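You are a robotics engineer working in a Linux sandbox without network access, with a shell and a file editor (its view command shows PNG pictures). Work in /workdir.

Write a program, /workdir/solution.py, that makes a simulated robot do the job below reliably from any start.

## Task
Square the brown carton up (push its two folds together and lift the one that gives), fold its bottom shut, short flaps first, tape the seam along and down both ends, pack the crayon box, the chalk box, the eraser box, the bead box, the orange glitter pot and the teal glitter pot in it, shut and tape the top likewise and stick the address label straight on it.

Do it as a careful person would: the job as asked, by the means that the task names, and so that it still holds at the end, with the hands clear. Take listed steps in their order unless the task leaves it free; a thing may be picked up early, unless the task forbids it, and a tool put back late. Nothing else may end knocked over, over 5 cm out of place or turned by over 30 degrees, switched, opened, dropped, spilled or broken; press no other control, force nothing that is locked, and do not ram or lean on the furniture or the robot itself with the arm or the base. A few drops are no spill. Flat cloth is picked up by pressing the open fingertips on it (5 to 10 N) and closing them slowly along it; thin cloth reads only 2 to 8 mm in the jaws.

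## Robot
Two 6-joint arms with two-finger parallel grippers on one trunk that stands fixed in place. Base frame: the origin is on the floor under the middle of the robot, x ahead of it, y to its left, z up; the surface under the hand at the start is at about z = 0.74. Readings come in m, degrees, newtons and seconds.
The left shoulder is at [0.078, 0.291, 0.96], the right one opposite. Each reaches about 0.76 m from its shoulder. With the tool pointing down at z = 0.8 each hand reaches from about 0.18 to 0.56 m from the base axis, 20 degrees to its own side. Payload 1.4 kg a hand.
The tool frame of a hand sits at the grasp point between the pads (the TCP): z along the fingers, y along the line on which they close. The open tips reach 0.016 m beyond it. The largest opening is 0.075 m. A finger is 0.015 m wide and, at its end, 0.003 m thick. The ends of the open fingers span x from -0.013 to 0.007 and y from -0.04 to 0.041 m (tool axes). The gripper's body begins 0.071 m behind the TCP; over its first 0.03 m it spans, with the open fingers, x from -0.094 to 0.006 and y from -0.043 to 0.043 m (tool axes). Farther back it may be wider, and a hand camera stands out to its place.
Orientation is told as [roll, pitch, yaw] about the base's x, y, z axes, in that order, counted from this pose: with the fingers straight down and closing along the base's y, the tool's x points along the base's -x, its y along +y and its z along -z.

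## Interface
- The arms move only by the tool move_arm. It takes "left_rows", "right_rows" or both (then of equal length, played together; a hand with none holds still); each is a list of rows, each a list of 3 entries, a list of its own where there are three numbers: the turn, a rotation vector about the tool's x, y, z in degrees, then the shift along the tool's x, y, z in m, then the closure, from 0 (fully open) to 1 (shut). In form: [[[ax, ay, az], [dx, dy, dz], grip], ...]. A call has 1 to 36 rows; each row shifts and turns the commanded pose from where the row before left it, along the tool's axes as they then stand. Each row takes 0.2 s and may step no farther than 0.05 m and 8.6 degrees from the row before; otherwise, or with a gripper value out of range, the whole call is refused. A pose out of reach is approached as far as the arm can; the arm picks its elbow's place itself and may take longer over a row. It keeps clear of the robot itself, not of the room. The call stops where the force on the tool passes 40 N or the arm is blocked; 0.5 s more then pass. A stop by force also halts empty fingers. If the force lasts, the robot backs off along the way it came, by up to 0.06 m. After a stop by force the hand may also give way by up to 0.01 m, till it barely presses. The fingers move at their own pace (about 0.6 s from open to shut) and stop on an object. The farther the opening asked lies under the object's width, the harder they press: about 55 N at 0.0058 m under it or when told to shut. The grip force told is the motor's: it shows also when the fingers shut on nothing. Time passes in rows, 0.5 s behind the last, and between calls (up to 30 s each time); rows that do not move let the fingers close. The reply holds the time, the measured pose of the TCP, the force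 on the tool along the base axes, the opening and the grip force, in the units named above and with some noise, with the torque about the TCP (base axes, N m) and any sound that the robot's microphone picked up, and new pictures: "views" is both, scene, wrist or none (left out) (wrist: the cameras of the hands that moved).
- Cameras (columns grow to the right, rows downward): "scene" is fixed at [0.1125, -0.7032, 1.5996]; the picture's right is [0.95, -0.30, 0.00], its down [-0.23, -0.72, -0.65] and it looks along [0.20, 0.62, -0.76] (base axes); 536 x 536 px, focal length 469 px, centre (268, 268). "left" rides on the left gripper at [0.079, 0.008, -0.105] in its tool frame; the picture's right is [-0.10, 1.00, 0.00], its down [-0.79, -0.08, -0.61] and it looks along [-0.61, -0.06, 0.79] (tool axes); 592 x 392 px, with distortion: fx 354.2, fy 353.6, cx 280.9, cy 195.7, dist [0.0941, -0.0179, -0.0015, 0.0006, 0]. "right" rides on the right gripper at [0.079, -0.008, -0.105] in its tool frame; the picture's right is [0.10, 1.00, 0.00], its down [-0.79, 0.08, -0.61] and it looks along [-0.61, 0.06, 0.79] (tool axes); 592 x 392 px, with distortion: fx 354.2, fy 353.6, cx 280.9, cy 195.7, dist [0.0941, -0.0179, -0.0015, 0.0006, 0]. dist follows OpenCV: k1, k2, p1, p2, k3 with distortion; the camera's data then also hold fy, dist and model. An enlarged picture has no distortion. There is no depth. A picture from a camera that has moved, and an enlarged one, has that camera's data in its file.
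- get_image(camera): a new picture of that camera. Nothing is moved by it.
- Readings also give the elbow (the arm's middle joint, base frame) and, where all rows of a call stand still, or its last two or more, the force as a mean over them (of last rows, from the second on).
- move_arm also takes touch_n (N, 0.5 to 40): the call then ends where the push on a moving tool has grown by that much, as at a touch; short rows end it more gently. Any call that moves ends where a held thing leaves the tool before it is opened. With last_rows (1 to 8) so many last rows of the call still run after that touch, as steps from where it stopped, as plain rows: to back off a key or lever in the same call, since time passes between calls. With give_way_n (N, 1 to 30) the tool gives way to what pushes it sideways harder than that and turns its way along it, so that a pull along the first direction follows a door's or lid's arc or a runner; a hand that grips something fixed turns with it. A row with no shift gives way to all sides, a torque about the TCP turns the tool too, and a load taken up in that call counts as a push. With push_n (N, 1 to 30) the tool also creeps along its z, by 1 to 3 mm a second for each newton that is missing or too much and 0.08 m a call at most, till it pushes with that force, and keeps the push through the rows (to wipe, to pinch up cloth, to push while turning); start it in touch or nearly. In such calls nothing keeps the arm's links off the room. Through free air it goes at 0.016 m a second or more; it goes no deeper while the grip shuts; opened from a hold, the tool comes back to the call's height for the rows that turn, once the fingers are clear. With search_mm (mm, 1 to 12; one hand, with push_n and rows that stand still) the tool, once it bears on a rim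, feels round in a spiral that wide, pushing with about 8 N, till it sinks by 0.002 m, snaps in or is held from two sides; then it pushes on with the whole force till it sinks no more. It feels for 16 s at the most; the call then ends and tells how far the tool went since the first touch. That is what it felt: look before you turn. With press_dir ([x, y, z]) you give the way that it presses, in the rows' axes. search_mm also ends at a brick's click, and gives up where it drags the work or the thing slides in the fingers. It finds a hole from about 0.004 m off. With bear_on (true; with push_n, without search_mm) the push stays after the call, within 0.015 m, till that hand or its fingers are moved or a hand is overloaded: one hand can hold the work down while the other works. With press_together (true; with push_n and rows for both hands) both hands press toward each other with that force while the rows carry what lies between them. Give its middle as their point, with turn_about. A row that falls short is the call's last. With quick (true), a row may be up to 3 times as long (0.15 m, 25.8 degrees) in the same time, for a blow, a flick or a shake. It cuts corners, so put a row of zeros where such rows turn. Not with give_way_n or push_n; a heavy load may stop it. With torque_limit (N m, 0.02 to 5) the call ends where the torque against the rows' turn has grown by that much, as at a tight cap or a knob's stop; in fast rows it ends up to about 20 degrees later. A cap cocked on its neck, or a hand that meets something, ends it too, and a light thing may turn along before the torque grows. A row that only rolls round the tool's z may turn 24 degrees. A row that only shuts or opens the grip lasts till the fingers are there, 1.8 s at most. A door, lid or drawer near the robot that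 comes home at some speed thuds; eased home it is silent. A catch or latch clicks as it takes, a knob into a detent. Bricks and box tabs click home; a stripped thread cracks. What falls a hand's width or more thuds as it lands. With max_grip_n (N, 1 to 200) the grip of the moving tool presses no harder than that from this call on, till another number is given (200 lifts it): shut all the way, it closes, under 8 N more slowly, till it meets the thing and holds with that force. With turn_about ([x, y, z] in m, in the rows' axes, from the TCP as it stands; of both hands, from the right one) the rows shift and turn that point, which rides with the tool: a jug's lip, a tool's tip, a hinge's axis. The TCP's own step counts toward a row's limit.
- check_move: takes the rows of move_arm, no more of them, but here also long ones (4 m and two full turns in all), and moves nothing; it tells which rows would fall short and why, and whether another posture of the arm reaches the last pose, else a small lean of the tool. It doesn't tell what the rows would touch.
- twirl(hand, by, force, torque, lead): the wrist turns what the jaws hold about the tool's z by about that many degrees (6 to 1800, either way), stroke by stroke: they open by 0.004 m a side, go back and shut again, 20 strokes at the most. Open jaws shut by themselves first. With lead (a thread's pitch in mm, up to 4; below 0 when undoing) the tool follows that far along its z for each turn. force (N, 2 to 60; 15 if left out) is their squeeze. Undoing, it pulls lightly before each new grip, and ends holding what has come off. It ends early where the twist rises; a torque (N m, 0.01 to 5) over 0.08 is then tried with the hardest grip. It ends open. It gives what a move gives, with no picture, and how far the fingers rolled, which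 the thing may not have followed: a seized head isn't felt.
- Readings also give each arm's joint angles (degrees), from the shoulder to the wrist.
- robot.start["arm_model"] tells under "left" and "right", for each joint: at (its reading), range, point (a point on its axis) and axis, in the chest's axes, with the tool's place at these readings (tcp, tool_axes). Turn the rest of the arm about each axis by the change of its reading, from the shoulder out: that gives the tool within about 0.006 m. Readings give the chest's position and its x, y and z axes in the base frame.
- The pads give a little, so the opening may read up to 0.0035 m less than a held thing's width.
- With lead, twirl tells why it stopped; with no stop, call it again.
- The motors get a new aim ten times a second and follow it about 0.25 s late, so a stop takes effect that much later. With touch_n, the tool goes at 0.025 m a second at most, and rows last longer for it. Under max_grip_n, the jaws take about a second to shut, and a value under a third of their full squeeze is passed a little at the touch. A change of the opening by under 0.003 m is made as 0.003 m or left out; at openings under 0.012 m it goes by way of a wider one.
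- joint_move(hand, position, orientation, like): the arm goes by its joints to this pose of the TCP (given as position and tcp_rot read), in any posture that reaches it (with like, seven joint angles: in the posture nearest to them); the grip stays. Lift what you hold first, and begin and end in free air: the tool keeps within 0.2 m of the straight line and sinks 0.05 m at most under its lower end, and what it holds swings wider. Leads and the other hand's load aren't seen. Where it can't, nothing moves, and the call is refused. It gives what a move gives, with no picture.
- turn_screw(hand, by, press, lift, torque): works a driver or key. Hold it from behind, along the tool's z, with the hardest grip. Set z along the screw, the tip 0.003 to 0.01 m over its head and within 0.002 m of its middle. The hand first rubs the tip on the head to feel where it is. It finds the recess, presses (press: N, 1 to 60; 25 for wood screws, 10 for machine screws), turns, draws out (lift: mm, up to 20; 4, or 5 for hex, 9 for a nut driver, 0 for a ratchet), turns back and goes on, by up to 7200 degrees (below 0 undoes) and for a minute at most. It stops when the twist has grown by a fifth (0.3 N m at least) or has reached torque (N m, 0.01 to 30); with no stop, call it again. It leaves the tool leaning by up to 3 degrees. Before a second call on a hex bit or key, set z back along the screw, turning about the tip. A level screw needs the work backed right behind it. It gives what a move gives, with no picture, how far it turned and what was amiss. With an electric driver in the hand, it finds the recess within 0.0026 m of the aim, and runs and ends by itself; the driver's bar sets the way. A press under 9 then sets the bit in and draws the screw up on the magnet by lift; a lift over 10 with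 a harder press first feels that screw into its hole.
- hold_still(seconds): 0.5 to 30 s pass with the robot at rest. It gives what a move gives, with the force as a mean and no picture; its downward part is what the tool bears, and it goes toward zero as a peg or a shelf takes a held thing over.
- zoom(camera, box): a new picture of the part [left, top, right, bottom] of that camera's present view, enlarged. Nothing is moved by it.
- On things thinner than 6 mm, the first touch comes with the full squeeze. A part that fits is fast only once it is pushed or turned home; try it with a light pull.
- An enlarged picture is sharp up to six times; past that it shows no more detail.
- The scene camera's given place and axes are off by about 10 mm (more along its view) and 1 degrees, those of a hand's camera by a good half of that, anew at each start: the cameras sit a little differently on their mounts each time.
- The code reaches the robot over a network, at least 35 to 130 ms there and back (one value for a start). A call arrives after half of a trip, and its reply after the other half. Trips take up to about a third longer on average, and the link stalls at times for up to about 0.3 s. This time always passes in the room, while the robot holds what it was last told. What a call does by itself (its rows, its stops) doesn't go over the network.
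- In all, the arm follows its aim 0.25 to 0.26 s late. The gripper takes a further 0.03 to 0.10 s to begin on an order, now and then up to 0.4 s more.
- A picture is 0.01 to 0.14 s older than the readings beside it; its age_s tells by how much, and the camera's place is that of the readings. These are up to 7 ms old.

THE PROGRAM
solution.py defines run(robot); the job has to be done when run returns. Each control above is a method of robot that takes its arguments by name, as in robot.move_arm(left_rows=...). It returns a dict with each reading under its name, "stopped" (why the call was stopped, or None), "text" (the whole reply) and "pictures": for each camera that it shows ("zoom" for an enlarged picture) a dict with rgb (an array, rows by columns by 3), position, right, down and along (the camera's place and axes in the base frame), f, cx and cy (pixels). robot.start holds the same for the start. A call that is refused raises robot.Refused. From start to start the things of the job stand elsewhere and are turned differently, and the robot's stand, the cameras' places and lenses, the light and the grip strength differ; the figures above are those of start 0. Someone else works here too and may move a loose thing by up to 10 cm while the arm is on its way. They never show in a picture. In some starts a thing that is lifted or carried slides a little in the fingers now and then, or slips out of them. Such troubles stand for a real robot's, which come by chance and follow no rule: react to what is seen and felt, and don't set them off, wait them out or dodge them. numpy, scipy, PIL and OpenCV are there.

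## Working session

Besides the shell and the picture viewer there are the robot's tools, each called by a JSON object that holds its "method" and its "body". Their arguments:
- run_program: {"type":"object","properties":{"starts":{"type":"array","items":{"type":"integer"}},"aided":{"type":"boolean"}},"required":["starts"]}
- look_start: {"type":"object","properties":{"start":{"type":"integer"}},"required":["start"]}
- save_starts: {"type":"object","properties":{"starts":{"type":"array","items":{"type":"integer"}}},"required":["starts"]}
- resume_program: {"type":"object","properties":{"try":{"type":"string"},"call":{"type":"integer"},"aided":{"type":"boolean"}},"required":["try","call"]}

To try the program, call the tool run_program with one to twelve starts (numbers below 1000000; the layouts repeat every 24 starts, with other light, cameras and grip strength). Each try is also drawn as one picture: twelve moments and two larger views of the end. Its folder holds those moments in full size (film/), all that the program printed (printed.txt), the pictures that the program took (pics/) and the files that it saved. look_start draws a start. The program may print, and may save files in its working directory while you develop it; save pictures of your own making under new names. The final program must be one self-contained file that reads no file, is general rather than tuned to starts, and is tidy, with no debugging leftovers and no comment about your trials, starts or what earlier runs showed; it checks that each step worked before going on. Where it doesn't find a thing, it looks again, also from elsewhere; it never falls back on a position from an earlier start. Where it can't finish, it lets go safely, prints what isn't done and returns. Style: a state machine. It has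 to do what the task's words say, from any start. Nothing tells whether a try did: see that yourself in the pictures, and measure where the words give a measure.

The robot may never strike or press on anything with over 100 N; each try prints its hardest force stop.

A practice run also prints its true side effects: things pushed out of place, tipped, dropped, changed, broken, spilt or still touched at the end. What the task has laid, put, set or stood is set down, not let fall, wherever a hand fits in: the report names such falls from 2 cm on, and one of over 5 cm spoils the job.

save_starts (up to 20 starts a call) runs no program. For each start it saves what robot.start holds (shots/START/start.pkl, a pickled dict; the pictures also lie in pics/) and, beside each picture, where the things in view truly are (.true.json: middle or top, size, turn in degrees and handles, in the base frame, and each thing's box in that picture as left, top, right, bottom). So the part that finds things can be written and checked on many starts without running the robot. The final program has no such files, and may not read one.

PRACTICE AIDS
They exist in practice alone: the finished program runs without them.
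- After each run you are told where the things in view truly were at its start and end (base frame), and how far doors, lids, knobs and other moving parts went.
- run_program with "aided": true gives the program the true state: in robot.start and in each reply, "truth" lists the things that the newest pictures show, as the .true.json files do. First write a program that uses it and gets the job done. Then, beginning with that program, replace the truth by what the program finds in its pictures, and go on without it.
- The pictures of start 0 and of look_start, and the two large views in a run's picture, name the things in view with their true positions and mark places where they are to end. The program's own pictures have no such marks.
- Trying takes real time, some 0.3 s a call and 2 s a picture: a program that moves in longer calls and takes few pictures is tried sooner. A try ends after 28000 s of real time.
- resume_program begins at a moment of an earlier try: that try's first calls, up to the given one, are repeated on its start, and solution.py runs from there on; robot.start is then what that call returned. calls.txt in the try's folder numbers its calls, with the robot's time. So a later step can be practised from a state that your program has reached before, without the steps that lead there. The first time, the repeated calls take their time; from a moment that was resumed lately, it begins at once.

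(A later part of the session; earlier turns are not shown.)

```bash
cd /workdir; cat src/a_head.py src/d_body.py
```

```text
"""Erect, tape, pack, close and label a carton with two soft arms.

The job is a state machine (class Job). The arms first calibrate themselves on the flat carton.
Lengths are in metres, angles in degrees, places in the robot's base frame.
"""
import re
from collections import Counter, namedtuple

import cv2
import numpy as np
from scipy import ndimage
from scipy.optimize import least_squares
from scipy.spatial.transform import Rotation, Slerp

X, Y, Z = np.eye(3)
HANDS = ("left", "right")
SIDE = {"left": 1.0, "right": -1.0}
TABLE = 0.74


class Trouble(Exception):
    """A step did not work and could not be put right."""


# ---------------------------------------------------------------- geometry

def vec(*numbers):
    return np.array(numbers, float)


def norm(v):
    return float(np.linalg.norm(v))


def unit(v):
    return np.asarray(v, float) / (np.linalg.norm(v, axis=-1, keepdims=True) + 1e-12)


def dot(a, b):
    return (a * b).sum(-1)


def sin(degrees):
    return np.sin(np.radians(degrees))


def cos(degrees):
    return np.cos(np.radians(degrees))


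def angle_of(x, y):
    return np.degrees(np.arctan2(y, x))


def heading(v):
    return float(angle_of(v[0], v[1]))


def wrap(angle, period=360.0):
    return (angle + period / 2) % period - period / 2


def rot(axis, degrees):
    x, y, z = unit(axis)
    cross = np.array([[0, -z, y], [z, 0, -x], [-y, x, 0]])
    return np.eye(3) + sin(degrees) * cross + (1 - cos(degrees)) * cross @ cross


def rotvec(R):
    return np.degrees(Rotation.from_matrix(R).as_rotvec())


def from_rotvec(v):
    return rot(v, norm(v))


def axes(z, x=None, y=None):
    """Right-handed axes from the z axis and a hint for one of the others."""
    z = unit(z)
    y = unit(np.cross(z, x)) if x is not None else unit(np.asarray(y, float) - np.dot(y, z) * z)
    return np.column_stack([np.cross(y, z), y, z])


class Pose(namedtuple("Pose", "p R")):
    """A place and a turn. `a @ b` chains poses, `a @ points` maps points out of the frame."""

    def __matmul__(self, other):
        if isinstance(other, Pose):
            return Pose(self.p + self.R @ other.p, self.R @ other.R)
        return self.p + np.asarray(other, float) @ self.R.T

    def inverse(self):
        return Pose(-self.R.T @ self.p, self.R.T)

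    def local(self, points):
        return (np.asarray(points, float) - self.p) @ self.R

    def shifted(self, by):
        return Pose(self.p + by, self.R)

    def turned(self, R, about):
        return Pose(about + R @ (self.p - about), R @ self.R)

    def toward(self, other, part):
        turn = from_rotvec(part * rotvec(self.R.T @ other.R))
        return Pose(self.p + part * (other.p - self.p), self.R @ turn)

    @property
    def yaw(self):
        return heading(self.R[:, 0])


def stack(poses):
    return Pose(np.array([pose.p for pose in poses]), np.array([pose.R for pose in poses]))


def level(x, y, z, yaw):
    return Pose(vec(x, y, z), rot(Z, yaw))


Block = namedtuple("Block", "pose half")


def block(frame, low, high):
    """The box between two corners of a frame."""
    low, high = np.asarray(low, float), np.asarray(high, float)
    return Block(Pose(frame @ ((low + high) / 2), frame.R), np.abs(high - low) / 2)


def moved(box, frame):
    return Block(frame @ box.pose, box.half)


def distance_to(box, points):
    beyond = np.abs(box.pose.local(points)) - box.half
    return np.linalg.norm(np.maximum(beyond, 0), axis=-1) + np.minimum(beyond.max(-1), 0)


def corners_of(box):
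    return box.pose @ (vec(*[(x, y, z) for x in (-1, 1) for y in (-1, 1) for z in (-1, 1)]) * box.half)


def gap(box, others):
    """The least distance between the corners of one box and the others, or theirs and it."""
    return min(distance_to(a, corners_of(b)).min() for other in others for a, b in ((box, other), (other, box)))


def near(frame, other, distance, turn):
    return norm((frame.p - other.p)[:2]) < distance and abs(wrap(frame.yaw - other.yaw)) < turn


def inside(corners, points):
    """How far points lie inside a convex outline."""
    sides = unit(np.roll(corners, -1, 0) - corners)
    return dot(points[..., None, :2] - corners, sides[:, ::-1] * vec(-1, 1)).min(-1)


BASE = level(0, 0, 0, 0)


# ---------------------------------------------------------------- moving and looking

STAND = block(BASE, (-.16, -.44, .5), (.16, .44, .935))
MAST = block(BASE, (-.16, -.05, .8), (-.03, .05, 1.7))
CLUTTER = block(BASE, (.15, -1, .5), (1.2, 1, .80))
PARK = {"left": Pose(vec(.24, .56, .95), rot(Z, 40) @ DOWN), "right": Pose(vec(.13, -.6, .95), rot(Z, -62) @ DOWN)}
TABLE_TOP = block(BASE, (.15, -1, .5), (1.2, 1, TABLE))
ELBOW_ROOM, FREE_AIR = .025, .022
FREE = np.zeros(3)
SIGHT = unit(vec(0, -.15, 1))
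ATTITUDES = np.array([pointing(toward, tilt, roll) for toward in range(-120, 121, 20) for tilt in (12, 24, 36, 48, 60, 72)
                      for roll in range(-180, 180, 30)])


def crowding(rooms, enough=18):
    """The cost of the poses on a way (last axis) that have less than enough room."""
    return (np.maximum(enough - rooms, 0) ** 2).sum(-1)


def smoothest(rooms, costs=0.0):
    """One attitude for each row of rooms, with room in each and little turning between them."""
    turns = np.degrees(np.arccos(np.clip((np.einsum("aij,bij->ab", ATTITUDES, ATTITUDES) - 1) / 2, -1, 1)))
    total, choices = 30 * ATTITUDES[:, 2, 2], []
    for cost in crowding(rooms[:, :, None]) + costs:
        steps = total + .04 * turns ** 2
        choices.append(steps.argmin(1))
        total = steps.min(1) + cost
    chosen = [total.argmin()]
    for choice in choices[:0:-1]:
        chosen.insert(0, choice[chosen[0]])
    log("  attitudes", ints([r[c] for r, c in zip(rooms, chosen)]), ints(100 * ATTITUDES[chosen[0], :, 2]), ints(100 * ATTITUDES[chosen[-1], :, 2]))
    return ATTITUDES[chosen]


class Body:
    """Both arms and the cameras, worked in true coordinates."""

    def __init__(self, robot):
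        self.robot = robot
        self.arms = {hand: Arm(hand, robot.start) for hand in HANDS}
        self.left, self.right = self.arms["left"], self.arms["right"]
        self.scene = Camera(robot.start["pictures"]["scene"])
        self.scene_error = BASE
        self.gains = {name: np.ones(3) for name in HANDS + ("scene",)}
        self.things = {}
        self.random = np.random.default_rng(1)

    def read(self, reply):
        for arm in self.arms.values():
            arm.read(reply)
        return reply

    def other(self, hand):
        return self.right if hand == "left" else self.left

    def play(self, paths, **options):
        """Run rows of (motor angles, grip, force) for one or both hands.

        Each joint is told a little more than wanted, to make up for its friction."""
        count = max(len(path) for path in paths.values())
        commands = {hand: [] for hand in paths}
        for hand, path in paths.items():
            arm = self.arms[hand]
            aim, lead = arm.aim, arm.lead
            for q, grip, force in list(path) + [path[-1]] * (count - len(path)):
                pushed = np.clip(lead + 4 * (q - aim), np.minimum(lead, -FRICTION), np.maximum(lead, FRICTION))
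                aim, lead, bias = q, pushed, arm.bias_for(q, force)
                p, R, _, _ = chain(hand, np.clip(aim + lead + bias, LIMITS[:, 0] + .5, LIMITS[:, 1] - .5))
                commands[hand].append((Pose(p[0], R[0]), grip, aim, lead, bias, force))
        steps, origins = {hand: [] for hand in paths}, []
        for k in range(count):
            spans = {hand: (commands[hand][k - 1][0] if k else self.arms[hand].sent, commands[hand][k][0])
                     for hand in paths}
            parts = int(max(max(norm(b.p - a.p) / .0495, norm(rotvec(a.R.T @ b.R)) / 8.5)
                            for a, b in spans.values())) + 1
            origins += [k] * parts
            for hand, (a, b) in spans.items():
                steps[hand] += [(a.toward(b, (n + 1) / parts),) + commands[hand][k][1:] for n in range(parts)]
        for first in range(0, len(origins), 36):
            stopped = self.send({hand: rows[first:first + 36] for hand, rows in steps.items()}, options)
            if stopped:
                emptied = re.search(r"row (\d+).*the held thing left", stopped)
                if not emptied or any(self.arms[hand].held and self.arms[hand].width < .01 for hand in paths):
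                    raise Trouble(stopped[:100])
                done = origins[min(first + int(emptied.group(1)), len(origins)) - 1]
                return self.play({hand: path[min(done, len(path) - 1):] for hand, path in paths.items()}, **options)

    def send(self, steps, options):
        """One call of the robot; gives the reason if it ended early."""
        arguments = dict(options)
        for hand, rows in steps.items():
            arm = self.arms[hand]
            arguments[hand + "_rows"] = []
            for pose, arm.grip, arm.aim, arm.lead, arm.bias, arm.force in rows:
                step = arm.sent.inverse() @ pose
                arguments[hand + "_rows"].append([rotvec(step.R).tolist(), step.p.tolist(), float(arm.grip)])
                arm.sent = pose
        reply = self.read(self.robot.move_arm(**arguments))
        stopped = reply["stopped"] or ("out of reach" if "out of reach" in reply["text"] else None)
        if stopped:
            for hand in steps:
                arm = self.arms[hand]
                arm.sent, arm.aim, arm.force = read_pose(reply, hand), arm.q, np.zeros(3)
                arm.lead = arm.bias = np.zeros(6)
        return stopped

    def move(self, left=None, right=None, speed=.15, spin=35, **options):
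        """Take the hands through poses in straight lines, in step with each other.

        An entry is a pose, a grip, a force to press with, or a tuple of these."""
        ways = {hand: way if isinstance(way, list) else [way]
                for hand, way in (("left", left), ("right", right)) if way is not None}
        paths = {hand: [] for hand in ways}
        now = {hand: [self.arms[hand].aimed, self.arms[hand].grip, self.arms[hand].force] for hand in ways}
        for k in range(max(len(way) for way in ways.values())):
            goals = {hand: list(now[hand]) for hand in ways}
            for hand, way in ways.items():
                entry = way[min(k, len(way) - 1)]
                for part in entry if type(entry) is tuple else [entry]:
                    goals[hand][0 if isinstance(part, Pose) else 1 + np.ndim(part)] = part
            rows = int(max(max(norm(goals[hand][0].p - now[hand][0].p) / speed,
                               norm(rotvec(now[hand][0].R.T @ goals[hand][0].R)) / spin,
                               norm(goals[hand][2] - now[hand][2]) / 12)
                           for hand in ways) * 5 - 1e-3) + 1
            for hand, (goal, grip, force) in goals.items():
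                start, _, before = now[hand]
                paths[hand] += [(self.arms[hand].angles(start.toward(goal, part)), grip,
                                 before + part * (force - before)) for part in np.arange(1, rows + 1) / rows]
            now = goals
        for hand, path in paths.items():
            if room_in_joints([row[0] for row in path]).min() < min(-3, room_in_joints(self.arms[hand].aim) - 1):
                raise Trouble(f"the {hand} arm cannot reach")
        self.play(paths, **options)

    def settle(self, *hands, within=.0015, tries=3):
        """In free air, work off what friction and load have left of the way."""
        for _ in range(tries):
            paths = {}
            for arm in (self.arms[hand] for hand in hands):
                pose, aimed = arm.pose, arm.aimed
                if norm(pose.p - aimed.p) + .002 * norm(rotvec(pose.R.T @ aimed.R)) > within + .001:
                    short = arm.aim - arm.q + WIND_UP * arm.strain
                    way = np.sign(short)
                    enough = np.maximum(way * arm.lead + np.abs(short), np.minimum(
                        .85 * FRICTION, way * arm.strain + 1.7 * FRICTION))
                    arm.lead = np.where(np.abs(short) > .12, way * np.minimum(enough, 4 + arm.weight), arm.lead)
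                    paths[arm.hand] = [(arm.aim, arm.grip, arm.force)] * 2
            if not paths:
                return
            self.play(paths)

    def bear(self, hand, way, most=5.0, speed=.06):
        """Go through (pose, force) steps against something that yields, pressing harder where the hand lags."""
        more = np.zeros(3)
        for pose, force in way:
            self.move(**{hand: (pose, force + more)}, speed=speed)
            more = more + .7 * self.arms[hand].wanting
            more *= min(1, most / (norm(more) + 1e-9))

    def shut(self, hand, force=200):
        """Close the jaws with at most this force, and wait until they are at rest."""
        for _ in range(4):
            before = self.arms[hand].width
            self.move(**{hand: [1] * 3}, max_grip_n=force)
            if before - self.arms[hand].width < .001:
                return

    def wait(self, seconds):
        self.read(self.robot.hold_still(seconds=seconds))

    def clearance(self, hand, q, obstacles, partner=None, width=None, touched=()):
        """For each row of motor angles, the least distance of the arm and its load from things.

        Only the fingertips may meet what is `touched`; `partner` is the other arm's motor angles."""
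        middles, radii = self.arms[hand].balls(q, width)
        gaps = [(distance_to(box, middles) - radii).min(1) for box in obstacles]
        gaps += [np.delete(distance_to(box, middles) - radii, TIP_BALLS, 1).min(1) + .004 for box in touched]
        slim = np.minimum(radii[4:], .022)
        gaps += [(distance_to(box, middles[:, 4:]) - slim).min(1) for box in (STAND, MAST)]
        own = np.linalg.norm(middles[:, 9:, None] - middles[:, None, :3], axis=-1)
        gaps.append((own - radii[9:, None] - radii[:3]).min((1, 2)) - .04)
        if partner is not None:
            theirs, their_radii = self.other(hand).balls(partner)
            apart = np.linalg.norm(middles[:, :, None] - theirs[0], axis=-1)
            gaps.append((apart - radii[:, None] - their_radii).min((1, 2)) - ELBOW_ROOM)
        return np.min(gaps, 0)

    def ease(self, hand, poses, obstacles=(), **more):
        """For a stack of poses: the room at each, in degrees or millimetres, whichever is less."""
        q = self.arms[hand].angles(poses)
        room = room_in_joints(q)
        hopeful = room > -5
        if hopeful.any():
            room[hopeful] = np.minimum(room[hopeful], 1000 * self.clearance(hand, q[hopeful], obstacles, **more) + 5)
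        return room

    def easiest(self, hand, ways, obstacles=(), **more):
        """For ways of equally many poses: the least room on each."""
        poses = stack([pose for way in ways for pose in way])
        return self.ease(hand, poses, obstacles, **more).reshape(len(ways), -1).min(1)

    def attitude(self, hand, points, obstacles, touched, partners, enough=18):
        """The tool axes with the most room for shut fingertips at these points, wherever the other arm is."""
        rooms = [self.ease(hand, tip_at(point, ATTITUDES), obstacles, width=0, touched=touched) for point in points]
        chosen = np.argsort(-np.min(rooms, 0))[:250]
        rooms = [room[chosen] for room in rooms] + [
            self.ease(hand, tip_at(point, ATTITUDES[chosen]), width=0, partner=q) for q in partners for point in points[1:]]
        best = np.argmin(crowding(np.transpose(rooms), enough) + 30 * ATTITUDES[chosen, 2, 2])
        log("  attitude", hand, ints(np.array(rooms)[:, best]), ints(100 * ATTITUDES[chosen[best], :, 2]))
        return ATTITUDES[chosen[best]]

    def rooms(self, hand, points, obstacles, touched):
        """The room for shut fingertips at each point (rows) in each attitude; `touched` has a list for each point."""
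        return np.array([self.ease(hand, tip_at(point, ATTITUDES), obstacles, width=0, touched=there)
                         for point, there in zip(points, touched)])

    @property
    def outlines(self):
        """What a hand in free air keeps away from."""
        return [CLUTTER, *(getattr(thing, "hull", thing) for thing in self.things.values())]

    @property
    def surroundings(self):
        """All things but the carton."""
        return [thing for name, thing in self.things.items() if name != "carton"]

    @property
    def solids(self):
        """The same in detail, for a hand that is in among it."""
        return [TABLE_TOP, *(part for thing in self.things.values() for part in getattr(thing, "panels", [thing]))]

    def way_out(self, hand, q, width=None):
        """Motor angles of a short straight way from these angles into free air."""
        arm, more = self.arms[hand], dict(partner=self.other(hand).q, width=width)
        if self.clearance(hand, q[None], self.outlines, **more)[0] > FREE_AIR:
            return q[None]
        pose, count = arm.pose_at(q), 1500
        mix, scatter, length = self.random.uniform((0, 0, .015), (1, 1, .2), (count, 3)).T[:, :, None]
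        shift = length * unit(mix * Z - (1 - mix) * pose.R[:, 2] + .5 * scatter * self.random.normal(size=(count, 3)))
        turn = 2.5 * length * scatter * self.random.normal(size=(count, 3))

        def angles(chosen, parts):
            R = Rotation.from_rotvec((turn[chosen, None] * parts[:, None] ** 2).reshape(-1, 3)).as_matrix()
            tips = pose @ TIP + (shift[chosen, None] * parts[:, None]).reshape(-1, 3)
            return arm.angles(tip_at(tips, R @ pose.R))

        least_room = min(3.0, room_in_joints(q))
        ends = angles(np.arange(count), np.ones(1))
        lack = np.maximum(FREE_AIR - self.clearance(hand, ends, self.outlines, **more),
                          .01 * (least_room - room_in_joints(ends))).clip(0)
        cost = length[:, 0] + .1 * np.linalg.norm(turn, axis=1) + 20 * lack
        chosen, parts = np.argsort(cost)[:160], np.linspace(0, 1, 11)
        ways = angles(chosen, parts)
        gaps = self.clearance(hand, ways, self.solids, **more).reshape(len(chosen), -1)
        wanted = np.minimum(.015, gaps[:, :1] + .25 * length[chosen] * parts)
        lack = np.maximum(wanted - gaps, .01 * (least_room - room_in_joints(ways).reshape(gaps.shape))).max(1)
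        best = np.argmin(cost[chosen] + 20 * lack)
        if lack[best] > .004 or cost[chosen[best]] > .25: log("way_out", hand, "lack %.3f cost %.2f start %.3f" % (lack[best], cost[chosen[best]], gaps[0, 0]))
        return ways.reshape(len(chosen), -1, 6)[best]

    def route(self, hand, start, goal, width=None):
        """Motor angles of a way through free air: straight, or by one or two stops."""
        more = dict(obstacles=self.outlines, partner=self.other(hand).q, width=width)
        ends = np.array([start, goal])
        at_ends = self.clearance(hand, ends, **more) - .003
        room = min(3.0, *room_in_joints(ends))

        def shortfall(stops):
            q = np.vstack([np.linspace(a, b, int(np.abs(b - a).max() / 2.5) + 2) for a, b in zip(stops, stops[1:])])
            wanted = np.minimum(.03, (at_ends + .0007 * np.abs(q[:, None] - ends).max(-1)).min(1))
            return max((wanted - self.clearance(hand, q, **more)).max(), .01 * (room - room_in_joints(q).min()))

        ways = [[start, goal]]
        for k in range(400):
            spread = vec(20, 22, 22, 25, 18, 10) * (.2 + k / 200)
            parts = [self.random.uniform(.15, .85)] if k % 2 else [.15, .85]
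            lifted = spread * (self.random.normal(size=6) - vec(0, .7, .2, .3, 0, 0))
            ways.append([start] + [start + part * (goal - start) + lifted
                                   + .4 * spread * self.random.normal(size=6) for part in parts] + [goal])
        ways.sort(key=lambda stops: sum(norm((b - a) * vec(2, 2, 2, 1, 1, .5)) for a, b in zip(stops, stops[1:])))
        best, least = None, np.inf
        for k in range(1200):
            stops = ways[k] if k < len(ways) else [start, *(
                stop + 5 * self.random.normal(size=6) for stop in (best if len(best) > 2 else ways[1])[1:-1]), goal]
            lack = shortfall(stops)
            if lack < least:
                best, least = stops, lack
            if least <= .00001 * k:
                return best
        raise Trouble(f"no free way for the {hand} arm")

    def leave(self, hand):
        """Draw the hand out from among things."""
        self.follow(hand, [(self.way_out(hand, self.arms[hand].aim), .45, self.arms[hand].grip)])

    def travel(self, hand, pose, grip=None, pace=1.0):
        """Go to a pose through free air, round whatever is in the way."""
        arm = self.arms[hand]
        goal = arm.angles(pose)
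        if room_in_joints(goal) < -3:
            raise Trouble(f"the {hand} arm cannot reach")
        width = None if grip is None else WIDEST * (1 - grip)
        out, into = self.way_out(hand, arm.aim), self.way_out(hand, goal, width)[::-1]
        across = self.route(hand, out[-1], into[0], None if grip is None else max(width, arm.width))
        grip = arm.grip if grip is None else grip
        self.follow(hand, [(out, .45, arm.grip), (np.array(across), pace, grip), (into, .45, grip)])

    def follow(self, hand, legs):
        """Run legs of (stops, pace, grip), straight in the motors' angles from stop to stop."""
        path = []
        for stops, pace, grip in legs:
            if len(stops) < 2:
                continue
            q = np.vstack([np.linspace(a, b, 12, endpoint=False) for a, b in zip(stops, stops[1:])] + [stops[-1]])
            p, R, _, _ = chain(hand, q)
            turns = Rotation.from_matrix(R[:-1].transpose(0, 2, 1) @ R[1:]).magnitude()
            rows = np.max([np.linalg.norm(np.diff(p, axis=0), axis=1) / .042, np.degrees(turns) / 7.5,
                           np.abs(np.diff(q, axis=0)).max(1) / 11], 0) / pace
            rows = np.r_[0, np.cumsum(rows)]
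            times = np.r_[np.linspace(0, rows[-1], int(rows[-1]) + 2)[1:], rows[-1]]
            path += [(vec(*(np.interp(t, rows, joint) for joint in q.T)), grip, FREE) for t in times]
        if path:
            self.play({hand: path})

    def approach(self, hand, pose, grip=None, back=.05):
        """Travel to where a straight run along the fingers leads to the pose."""
        self.travel(hand, drawn_back(pose, back), grip)
        self.settle(hand)

    def park(self, *hands):
        for hand in hands:
            if norm(self.arms[hand].aimed.p - PARK[hand].p) > .03:
                self.travel(hand, PARK[hand])

    def eye(self, hand):
        """The true pose of a hand's camera in the tool's axes."""
        arm = self.arms[hand]
        return Pose(arm.mount.p + arm.errors[16:19], from_rotvec(arm.errors[19:22]) @ arm.mount.R)

    def picture(self, name, box=None):
        """A picture, or an enlarged part of one, in the table's usual colours and with the camera's true pose."""
        if box is None:
            camera = Camera(self.robot.get_image(camera=name)["pictures"][name])
        else:
            camera = Camera(self.robot.zoom(camera=name, box=[int(side) for side in box])["pictures"]["zoom"])
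        gains = colour_gains(camera.rgb)
        if gains is not None:
            self.gains[name] = gains
        camera.rgb = camera.rgb * self.gains[name].astype(np.float32)
        camera.pose = self.scene_error @ camera.pose if name == "scene" else self.arms[name].pose @ self.eye(name)
        for arm in self.arms.values():
            middles, radii = arm.balls(arm.q[None])
            camera.hide(middles[0], radii)
        return camera

    def look(self, around, size=.25):
        """The scene camera's picture, enlarged round a point."""
        seen = self.scene.placed(self.scene_error @ self.scene.pose)
        rows, columns = seen.clear.shape
        half = min(seen.f[0] * size / norm(around - seen.pose.p), rows / 2 - 1)
        u, v = np.clip(seen.project(around), half, vec(columns, rows) - half - 1)
        return self.picture("scene", (u - half, v - half, u + half, v + half))

    def overview(self):
        """The scene camera's whole picture at twice its size, pieced together from four."""
        v, u = (side // 2 for side in self.scene.clear.shape)
        pieces = [[self.picture("scene", (left, top, left + u, top + v)) for left in (0, u)] for top in (0, v)]
        camera = pieces[0][0]
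        camera.rgb, camera.clear = (np.vstack([np.hstack([getattr(piece, part) for piece in row]) for row in pieces])
                                    for part in ("rgb", "clear"))
        return camera

    def viewpoint(self, hand, target, distance, R):
        """The tool pose with these axes whose camera has the target over the fingertips."""
        return Pose(target - R @ (self.eye(hand) @ (distance * SIGHT)), R)

    def lookout(self, hand, target, distance, side=Z):
        """The tool pose from which a hand's camera sees a target, from as near to one side as the arm easily gets."""
        arm, poses = self.arms[hand], self.viewpoint(hand, target, distance, ATTITUDES)
        rooms = self.ease(hand, poses, self.outlines, partner=self.other(hand).q)
        best = np.argmin(crowding(rooms[:, None], 28) + 300 * ATTITUDES @ self.eye(hand).R @ SIGHT @ unit(side)
                         + .15 * np.abs(arm.angles(poses) - arm.aim).sum(1))
        return Pose(poses.p[best], poses.R[best])

    def view(self, hand, target, distance=.28, side=Z):
        self.travel(hand, self.lookout(hand, target, distance, side))
        self.wait(.5)
        return self.picture(hand)

    @property
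    def idle(self):
        """The hands that neither hold nor press anything."""
        return [hand for hand, arm in self.arms.items() if arm.held is None and not arm.force.any()]

    def unblock(self, points):
        """Park the idle hands that hide some of these points from the scene camera."""
        eye = self.scene.pose.p
        for hand in self.idle:
            middles, radii = self.arms[hand].balls(self.arms[hand].q[None])
            if (np.linalg.norm(np.cross(unit(points - eye)[:, None], middles[0] - eye), axis=-1) < radii).any(1).mean() > .08:
                self.park(hand)
```

```bash
cd /workdir; cat src/g1_square.py; cat dev/y2.py; cat dev/devlib.py; cat dev/b.sh dev/l.sh
```

```text
# ---------------------------------------------------------------- sliding, squaring and standing up

FLAT = block(BASE, (-.18, -.1215, 0), (.18, .1215, .013))
FLAT_CLAMPS = [(vec(-.184, 0, .003), vec(.184, 0, .003))] + [
    (vec(x, .125, .003), vec(x, -.125, .003)) for x in (-.12, -.065, 0, .065, .12)]
CARTON_CLAMPS = [(vec(-LONG / 2 - .006, 0, 0), vec(LONG / 2 + .006, 0, 0))] + [
    (vec(x, SHORT / 2 + .006, 0), vec(x, -SHORT / 2 - .006, 0)) for x in (-.06, 0, .06)]


def sliding_way(start, goal, shape, card):
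    """Frames from one place to another, bent away from the card. `shape` is the thing's block in its frame."""
    way = [start]
    steps = int(max(norm(goal.p - start.p) / .02, abs(wrap(goal.yaw - start.yaw)) / 8)) + 1
    for step in range(steps):
        way.append(start.toward(goal, (step + 1) / steps))
        while gap(moved(shape, way[-1]), [card]) < .012:
            way[-1] = way[-1].shifted(-.003 * X)
    return way


def slide(body, way, shape, clamps, press):
    """Clamp a thing between a fingertip of each hand and slide it through frames, as far as the arms allow.

    `press` is the force toward the other finger (x) and upward (z). Returns how many frames it has come by."""
    touched = [[TABLE_TOP, moved(shape, frame)] for frame in way]
    plans = []
    for clamp in clamps + [clamp[::-1] for clamp in clamps]:
        spots = np.array([frame @ np.array(clamp) for frame in way])
        apart = (spots[:, 0] - spots[:, 1])[:, 1] > -.03
        if apart[:2].all():
            rooms = [body.rooms(hand, spots[:, k], body.surroundings, touched) for k, hand in enumerate(HANDS)]
            least = np.minimum.accumulate(np.where(apart, np.min([room.max(1) for room in rooms], 0), -9))
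            count = int((least > 6).sum())
            plans.append((count + .01 * least[count - 1], count, spots, rooms))
    for _, count, spots, rooms in sorted(plans, key=lambda plan: -plan[0]):
        if count < 2:
            break
        inward = unit((spots[:count, ::-1] - spots[:count]) * vec(1, 1, 0))
        poses = [[tip_at(*both) for both in zip(spots[:, k], smoothest(rooms[k][:count], -25 * inward[:, k] @ ATTITUDES[:, :, 2].T))]
                 for k in range(2)]
        gaps = [body.clearance("left", body.left.angles(left)[None], [], body.right.angles(right), 0)[0]
                for left, right in zip(*poses)]
        count = int((np.minimum.accumulate(gaps) > .003).sum())
        if count < 2:
            continue
        log("  slide", count, "of", len(way), ints(1000 * way[0].local(spots[0, 0])), ints(1000 * np.array(gaps)))
        for k, hand in enumerate(HANDS):
            body.approach(hand, poses[k][0].shifted(.02 * Z - .016 * inward[0, k]), 1, 0)
        body.move(*([poses[k][0].shifted(-.016 * inward[0, k]), poses[k][0]] for k in range(2)), speed=.04)
        body.move(*([(pose, press[0] * toward + press[2] * Z) for pose, toward in zip(poses[k][:count], inward[:, k])]
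                    for k in range(2)), speed=.06, spin=20)
        last = [poses[k][count - 1].shifted(-.016 * inward[count - 1, k]) for k in range(2)]
        body.move(*([FREE, pose, pose.shifted(.02 * Z)] for pose in last), speed=.06)
        return count
    return 0


class Squaring:
    """The left fingertip backs the fold that stays; the right one pushes the other fold, lifts it and leads
    it over the top, well beyond square, because the board springs back."""

    OPENING = ((35, 10), (45, 6), (60, 4), (75, 3), (90, 2), (105, 2))
    PITCHES = (-20, -10, 0, 10, 20, 30)

    def __init__(self, body, flat):
        self.body, self.flat, self.pitch, self.room = body, flat, {}, 99.0
        for hand, keys in (("left", lambda: [self.finger("left", -.192, .015, -8), self.backing(15), self.backing(105)]),
                           ("right", lambda: [self.finger("right", .19, .003, 30), *map(self.leading, (45, 90, 134))])):
            ways = []
            for self.pitch[hand] in self.PITCHES:
                ways.append(keys())
            rooms = body.easiest(hand, ways, [body.things["card"], body.things["feeder"]], width=0)
            best = np.argmin(crowding(rooms[:, None], 14) + np.abs(self.PITCHES))
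            self.pitch[hand], self.room = self.PITCHES[best], min(self.room, rooms[best])

    def finger(self, hand, x, z, lean):
        pitch = self.pitch[hand]
        return self.flat @ tip_at(vec(x, 0, z + .006 * abs(sin(pitch))), rot(X, pitch) @ rot(Z, 90) @ rot(X, lean) @ DOWN)

    @staticmethod
    def fold(corner):
        """Where the fold that stays is: it is pushed along, to keep the other in reach."""
        return -.18 + .065 * min(corner - 15, 75) / 75

    def backing(self, corner):
        return self.finger("left", self.fold(corner) - .004, .004, -8 - 37 * (corner - 15) / 90)

    def leading(self, corner):
        return self.finger("right", self.fold(corner) + LONG + SHORT * cos(corner) + .002 * sin(corner),
                           .002 + SHORT * sin(corner), np.interp(corner, [0, 90, 135], [30, 40, 35]))

    def lying(self, corner):
        middle = vec(self.fold(90) + LONG / 2 + SHORT / 2 * cos(corner), 0, SKIN + SHORT / 2 * sin(corner))
        return Carton(self.flat @ Pose(middle, rot(X, 90)), corner, OPEN, OPEN)

    def reach(self):
        self.body.travel("left", self.finger("left", -.196, .07, -8), 1)
        self.body.travel("right", self.finger("right", .2, .07, 30), 1)

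    def pop(self, force=18):
        body, along = self.body, self.flat.R[:, 0]
        left, right = (lambda *key, hand=hand: self.finger(hand, *key) for hand in HANDS)
        body.move(left(-.192, .015, -8), right(.197, .015, 30))
        body.settle("left", "right")
        body.move([left(-.192, .002, -8), left(-.184, .003, -8)], [right(.197, .002, 30), right(.183, .002, 30)], speed=.04)
        body.move([force * along] * 3, [-force * along, right(.178, .04, 30), right(.172, .06, 30)], speed=.035)
        return norm(body.left.tip - body.right.tip) < LONG + SHORT - .004

    def open(self, beyond=134):
        body, along = self.body, self.flat.R[:, 0]
        body.move([(self.backing(corner), force * along) for corner, force in self.OPENING],
                  [(self.leading(corner), -force * along - 3 * Z * (corner > 70)) for corner, force in self.OPENING],
                  speed=.07)
        fold = self.fold(90)
        body.move([(self.finger("left", fold - .034, .02, -45), FREE), self.finger("left", fold - .074, .07, -30),
                   self.finger("left", fold - .104, .15, -15)], -3.5 * Z)
        body.move(right=[self.leading(corner) for corner in np.linspace(115, beyond, 3)], speed=.08)
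        last = self.leading(beyond)
        body.move(right=[(last.shifted(.01 * along + .03 * Z), FREE), last.shifted(.06 * along + .075 * Z),
                         last.shifted(.16 * along + .09 * Z)], speed=.1)


class StandingUp:
    """The left hand pinches the bottom flap that lies on top, lifts the tube by it and stands it on its other end."""

    PARTS = (.15, .25, .35, .42, .5, .6, .7, .8, .9, 1)

    def __init__(self, body, lying, upright):
        self.body, self.start, self.end = body, lying.hinge(LEFT), upright.hinge(LEFT)
        self.turn, self.axis = wrap(upright.pose.yaw - lying.pose.yaw), lying.pose.R[:, 0]
        options = [(bend, lean, side, skew) for bend in (15, 25, 35, 45) for lean in (-15, 0, 15) for side in (1, -1)
                   for skew in range(-45, 46, 15)]
        rooms = body.easiest("left", [[self.before(option)] + [self.pose(part, option) for part in (0, .35, .6, .9, 1)]
                                      for option in options], body.surroundings, width=.02)
        best = np.argmin(crowding(rooms[:, None], 12) + [1.5 * bend - .6 * lean for bend, lean, *_ in options])
        self.option, self.room = options[best], rooms[best]

    def pose(self, part, option):
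        bend, lean, side, skew = option
        R = rot(Z, self.turn * np.interp(part, [.3, .9], [0, 1])) @ rot(self.axis, -np.interp(part, [0, .7, 1], [0, 85, 90]))
        p = self.start.p + np.interp(part, [.15, .9], [0, 1]) * (self.end.p - self.start.p)
        p[2] = np.interp(part, [0, .15, .35, .5, .7, .9, 1], [self.start.p[2], .95, .985, .985, .955, .93, self.end.p[2]])
        flap = Pose(p, R @ self.start.R @ rot(Y, -np.interp(part, [0, .3, 1], [bend, 10, lean])))
        return flap @ Pose(vec(0, .02, .048), axes(sin(skew) * Y - cos(skew) * Z, y=side * X))

    def before(self, option):
        return self.pose(0, option).shifted(.06 * self.start.R[:, 2] - .008 * Z)

    def reach(self):
        self.body.approach("left", self.before(self.option), 0, 0)

    def pinch(self):
        on = self.pose(0, self.option)
        self.body.move(left=[on.shifted(-.005 * Z), on, 1, 1, 1, 1], speed=.06)
        return .001 < self.body.left.width < .008

    def lift(self):
        body = self.body
        body.move(left=[self.pose(part, self.option) for part in self.PARTS], speed=.1, spin=30)
        body.settle("left", tries=1)
        body.move(left=[closure(.04)] * 3)
        body.move(left=body.left.aimed.shifted(.06 * Z), speed=.08)
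def experiment(job, body):
    S=Squaring(body,job.flat); S.reach(); F=job.flat; along=F.R[:,0]
    left, right = (lambda *key, hand=hand: S.finger(hand, *key) for hand in HANDS)
    def d(t,pic=False):
        log('#%d'%SPY.calls,t,*[(h,ints(1000*F.local(a.tip)),ints(F.R.T@a.felt)) for h,a in body.arms.items()],'gap %.1f'%(1000*norm(body.left.tip-body.right.tip))); snap(t,F@vec(-.1,0,.02),.14)
        if pic: keep(body.picture('left'),t+'w')
    body.move(left(-.195, .015, -35), right(.197, .015, 30)); body.settle("left", "right")
    body.move([(left(-.195, .001, -35),-2*Z), left(-.184, .001, -35)], [right(.197, .003, 30), right(.183, .003, 30)], speed=.04); d('down',True)
    body.move(10*along-2*Z,-10*along); d('press10')
    body.move(right=right(.181,.02,30),speed=.035); d('z20')
    body.move(right=right(.178,.04,30),speed=.035); d('z40')
    body.move(14*along-2*Z,-14*along); d('press14')
    body.move(18*along-2*Z,-18*along); d('press18',True)

# ======== development harness
import base64, pickle, time, traceback, zlib, inspect
np.set_printoptions(precision=3, suppress=True, linewidth=220)
LOG = open('log.txt', 'w')
TROUBLES = []
def log(*a):
    if a and a[0] == 'TROUBLE':
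        TROUBLES.append(a); arms('trouble'); snap('trouble', None if 'carton' in SPY.job.body.things else vec(.45, 0, .8), .35)
    print(*a, file=LOG, flush=True)
RESUME = None
class Spy:
    def __init__(self, robot, calls=0):
        self._r = robot; self.start = robot.start; self.Refused = robot.Refused; self.calls = calls; self.truth = {}; self.clock = robot.start.get('clock', 0); self.job = None; self.verbose = False; self.last = robot.start
        self.note(robot.start)
    def note(self, r):
        self.clock = r.get('clock', self.clock)
        for t in r.get('truth') or []:
            self.truth[t['name']] = dict(t, call=self.calls)
        if 'left_position' in r: self.last = r
    def __getattr__(self, name):
        f = getattr(self._r, name)
        def call(**k):
            r = f(**k); self.calls += 1; self.note(r)
            extra = [l for l in r['text'].split('\n') if name not in ('zoom', 'get_image') and not l.startswith(('left_', 'right_', 'chest', 'clock', 'left joints allow', 'right joints allow', 'truth', 'stops so far'))]
            if r['stopped'] or extra: log('  #%d t%.0f %s !!' % (self.calls, self.clock, name), r['stopped'] or '', ' ; '.join(extra)[:300])
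            return r
        return call
SPY = None
def arms(tag='', hands=HANDS):
    b = SPY.job.body
    log('#%d t%.0f %s' % (SPY.calls, SPY.clock, tag), ' | '.join('%s %s e%s r%s f%s w%.0f F%.0f L%s' % (h[0], ints(1000 * b.arms[h].tip), ints(1000 * (b.arms[h].tip - b.arms[h].aimed @ TIP)), ints(rotvec(b.arms[h].pose.R @ b.arms[h].aimed.R.T)), ints(b.arms[h].felt), 1000*b.arms[h].width, norm(SPY.last[h+'_wrist_force']), ints(10*b.arms[h].lead[1:4])) for h in hands))
def ints(v):
    return '(' + ','.join('%d' % round(x) for x in v) + ')'
def carton_truth():
    s = ''; T = SPY.truth
    for n, t in sorted(T.items(), key=lambda kv: kv[0].split()[::-1]):
        if n.startswith('brown carton') and 'now' in t and t['call'] >= SPY.calls - 1:
            w = n.split()[2:]; k = w[1][0]
            if k == 'w' or abs(t['now']) > 4: s += ' %s%s:%.0f' % (dict(back='K', front='F', left='L', right='R')[w[0]], k, t['now'])
    b = T.get('brown carton inside')
    return s + (' in %s %s' % (ints(1000 * vec(*b['top'])), b.get('yaw')) if b and b['call'] >= SPY.calls - 1 else '')
def keep(c, tag='', parts=(), points=()):
    im = np.clip(c.rgb, 0, 255).astype(np.uint8)[..., ::-1].copy()
    for part in parts: cv2.polylines(im, [cv2.convexHull(np.rint(16 * np.clip(c.project(part), -2000, 3000)).astype(np.int32))], True, (255, 0, 255), 1, cv2.LINE_AA, 4)
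    cv2.imwrite('s%04d_%s.jpg' % (SPY.calls, str(tag).replace(' ', '_')), im, [1, 88])
def dump(cam, tag, **more):
    d = dict(rgb=cv2.imencode('.jpg', np.clip(cam.rgb, 0, 255).astype(np.uint8), [1, 96])[1], p=cam.pose.p, R=cam.pose.R, f=cam.f, c=cam.c, dist=cam.dist, call=SPY.calls, truth=SPY.truth,
             q={h: (a.q, a.errors, a.width) for h, a in SPY.job.body.arms.items()}, **{k: pack(v) for k, v in more.items()})
    pickle.dump(d, open('d%04d_%s.pkl' % (SPY.calls, str(tag).replace(' ', '_')), 'wb'))
def true_place(name):
    t = SPY.truth.get({'gun': 'red tape gun', 'feeder': 'address label', 'card': 'leaflet'}.get(name, name))
    if not t or 'yaw' not in t: return None, ''
    P = level(*t['centre'][:2], TABLE, t['yaw'] + (90 if name in ('feeder', 'card') else 0))
    return (P @ level(-.0965, 0, 0, 0) if name == 'card' else P), ('' if t['call'] >= SPY.calls - 2 else ' old') + (' tilt %s' % t['tilt'] if t.get('tilt', 0) > 5 and name != 'card' else '')
def seen(name, fit, cameras, guess=None, doubt=None):
    if name == 'flat':
        return log('   #%d flat' % SPY.calls, ints(1000 * fit.p[:2]), round(fit.yaw, 1))
    q = 'o%.2f c%.2f s%.2f' % fit[1:]; F = fit.found
    if name == 'carton':
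        log('   #%d carton' % SPY.calls, *(() if F is None else (ints(1000 * F.pose.p), round(F.pose.yaw), 'th%.0f' % F.corner, ints(F.upper))), q, '|', carton_truth())
        keep(cameras[-1], SPY.job.state, [] if F is None else panel_corners(F)); dump(cameras[-1], SPY.job.state, guess=guess, doubt=doubt, found=F)
        return
    T, note = true_place(name); e = ''
    if T is not None and F is not None: e = 'err %s %d%s' % (ints(1000 * (F.p - T.p)[:2]), 0 if 'pot' in name else round(wrap(F.yaw - T.yaw, 180 if name in GOODS else 360)), note)
    log('   #%d %s' % (SPY.calls, name), *(() if F is None else (ints(1000 * F.p[:2]), round(F.yaw))), q, e)
    if SPY.job.state not in ('survey', 'find_carton') or name == 'card':
        for k, c in enumerate(cameras):
            keep(c, '%s%d' % (name, k), [] if F is None else [p for l in layers_at(LOOKS[name], F) for p in l]); dump(c, '%s%d' % (name, k), found=F)
def snap(tag='', at=None, size=.26):
    job = SPY.job; C = job.body.things.get('carton')
    c = job.body.look(C.pose.p + .03 * Z if at is None else at, size); log('   #%d %s' % (SPY.calls, tag), carton_truth()); keep(c, tag); return c
SNAPS = False
def dbg(t):
    arms(t)
    if SNAPS: snap(t)
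def tape_views(job, C):
    body = job.body; dump(body.look(C.pose.p + .04 * Z, .15), 'tape_top', carton=C)
    for h, x in (('left', -1), ('right', 1)):
        c = body.view(h, C.pose @ vec(x * .11, 0, .02), .22, C.pose.R @ vec(x, 0, .5)); keep(c, 'tape_' + h); dump(c, 'tape_' + h, carton=C); body.park(h)
def inside_view(job):
    C = job.carton
    for n in GOODS:
        t = SPY.truth.get(n)
        if t and PACK[n] not in job.todo and t['call'] >= SPY.calls - 1: log('      ', n, ints(1000 * C.pose.local(t['centre'])), round(wrap(t['yaw'] - C.pose.yaw, 180)), t.get('tilt'))
    if not set(PACK.values()) & set(job.todo):
        c = job.body.view('left', C.pose.p, .3); keep(c, 'inside'); dump(c, 'inside', carton=C)
def label_view(job, A, tag):
    F = A.label if tag == 'taken' else A.place
    c = job.body.look(F.p, .15); keep(c, 'label_' + tag); dump(c, 'label_' + tag, place=F, hold=A.hold); t = SPY.truth.get('address label')
    if t and t['call'] == SPY.calls: log('    label', tag, ints(1000 * F.local(vec(*t['centre']))), 'yaw %.1f' % wrap(t['yaw'] + 90 - F.yaw, 180), 'tilt', t['tilt'])
def pack(o):
    if isinstance(o, tuple) and hasattr(o, '_fields'): return ('__nt__', type(o).__name__, [pack(v) for v in o])
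    if isinstance(o, dict): return {k: pack(v) for k, v in o.items()}
    if isinstance(o, list): return [pack(v) for v in o]
    if isinstance(o, tuple): return ('__t__', [pack(v) for v in o])
    if hasattr(o, '__dict__') and type(o).__name__ in globals(): return ('__o__', type(o).__name__, pack({k: v for k, v in o.__dict__.items() if k not in ('robot', 'left', 'right') and not (k == 'body' and type(o).__name__ != 'Job')}))
    return o
def checkpoint():
    job = SPY.job; job.body.scene.rgb = np.zeros(job.body.scene.rgb.shape, np.uint8)
    open('ck_%04d_%s.pkl' % (SPY.calls, job.state), 'wb').write(zlib.compress(pickle.dumps((SPY.calls, pack(job), SPY.truth))))
    log('== %s #%d t%.0f wall %.0f' % (job.state, SPY.calls, SPY.clock, time.time() - T0))
def unpack_state(o):
    if isinstance(o, dict): return {k: unpack_state(v) for k, v in o.items()}
    if isinstance(o, list): return [unpack_state(v) for v in o]
    if isinstance(o, tuple):
        if o[0] == '__nt__': return globals()[o[1]](*unpack_state(o[2]))
        if o[0] == '__t__': return tuple(unpack_state(o[1]))
        x = object.__new__(globals()[o[1]]); x.__dict__.update(unpack_state(o[2])); return x
    return o
def begin(robot):
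    global SPY, T0
    T0 = time.time()
    if RESUME:
        calls, packed, truth = pickle.loads(zlib.decompress(base64.b64decode(RESUME)))
        SPY = Spy(robot, calls); job = unpack_state(packed); body = job.eyes.body = job.body; body.robot = SPY; SPY.truth = {**truth, **SPY.truth}
        body.left, body.right = body.arms['left'], body.arms['right']; job.visits = Counter(job.visits)
        if 'left_position' in robot.start: body.read(robot.start)
    else:
        SPY = Spy(robot); job = Job(SPY)
    SPY.job = job
    return job
def drive(job, until=(), troubles=2):
    n0 = len(TROUBLES)
    while job.state and job.state not in until and len(TROUBLES) - n0 <= troubles:
        checkpoint(); job.step()
    checkpoint()
def run(robot):
    job = begin(robot)
    try:
        experiment(job, job.body)
    except Exception:
        log(traceback.format_exc()); print('failed:', traceback.format_exc()[-120:])
    log('end #%d t%.0f wall %.0f' % (SPY.calls, SPY.clock, time.time() - T0), job.todo); print('state', job.state, 'todo', len(job.todo))
#!/bin/bash
# usage: dev/b.sh experiment.py [checkpoint.pkl] ; builds solution.py with the dev harness
cd /workdir; cat src/*.py > tmp/lib.py; cat src/*.py dev/devlib.py "$1" > solution.py
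if [ -n "$2" ]; then echo "RESUME = '$(base64 -w0 $2)'" >> solution.py; echo "resume: $2"; fi
python3 -m py_compile solution.py
#!/bin/bash
# show log of newest run and montage of its snapshots: dev/l.sh cols scale [glob...]
cd /workdir; d=$(dev/last.sh); cd $d; echo $d; python3 /workdir/dev/short.py log.txt
c=${1:-3}; s=${2:-0.7}; shift; shift
if [ $# -gt 0 ]; then f=$(for g in "$@"; do ls s*$g*.jpg; done); else f=$(ls s*.jpg); fi
rm -f /workdir/tmp/m.png; [ -n "$f" ] && python3 /workdir/dev/mont.py /workdir/tmp/m.png $c $s $f
```

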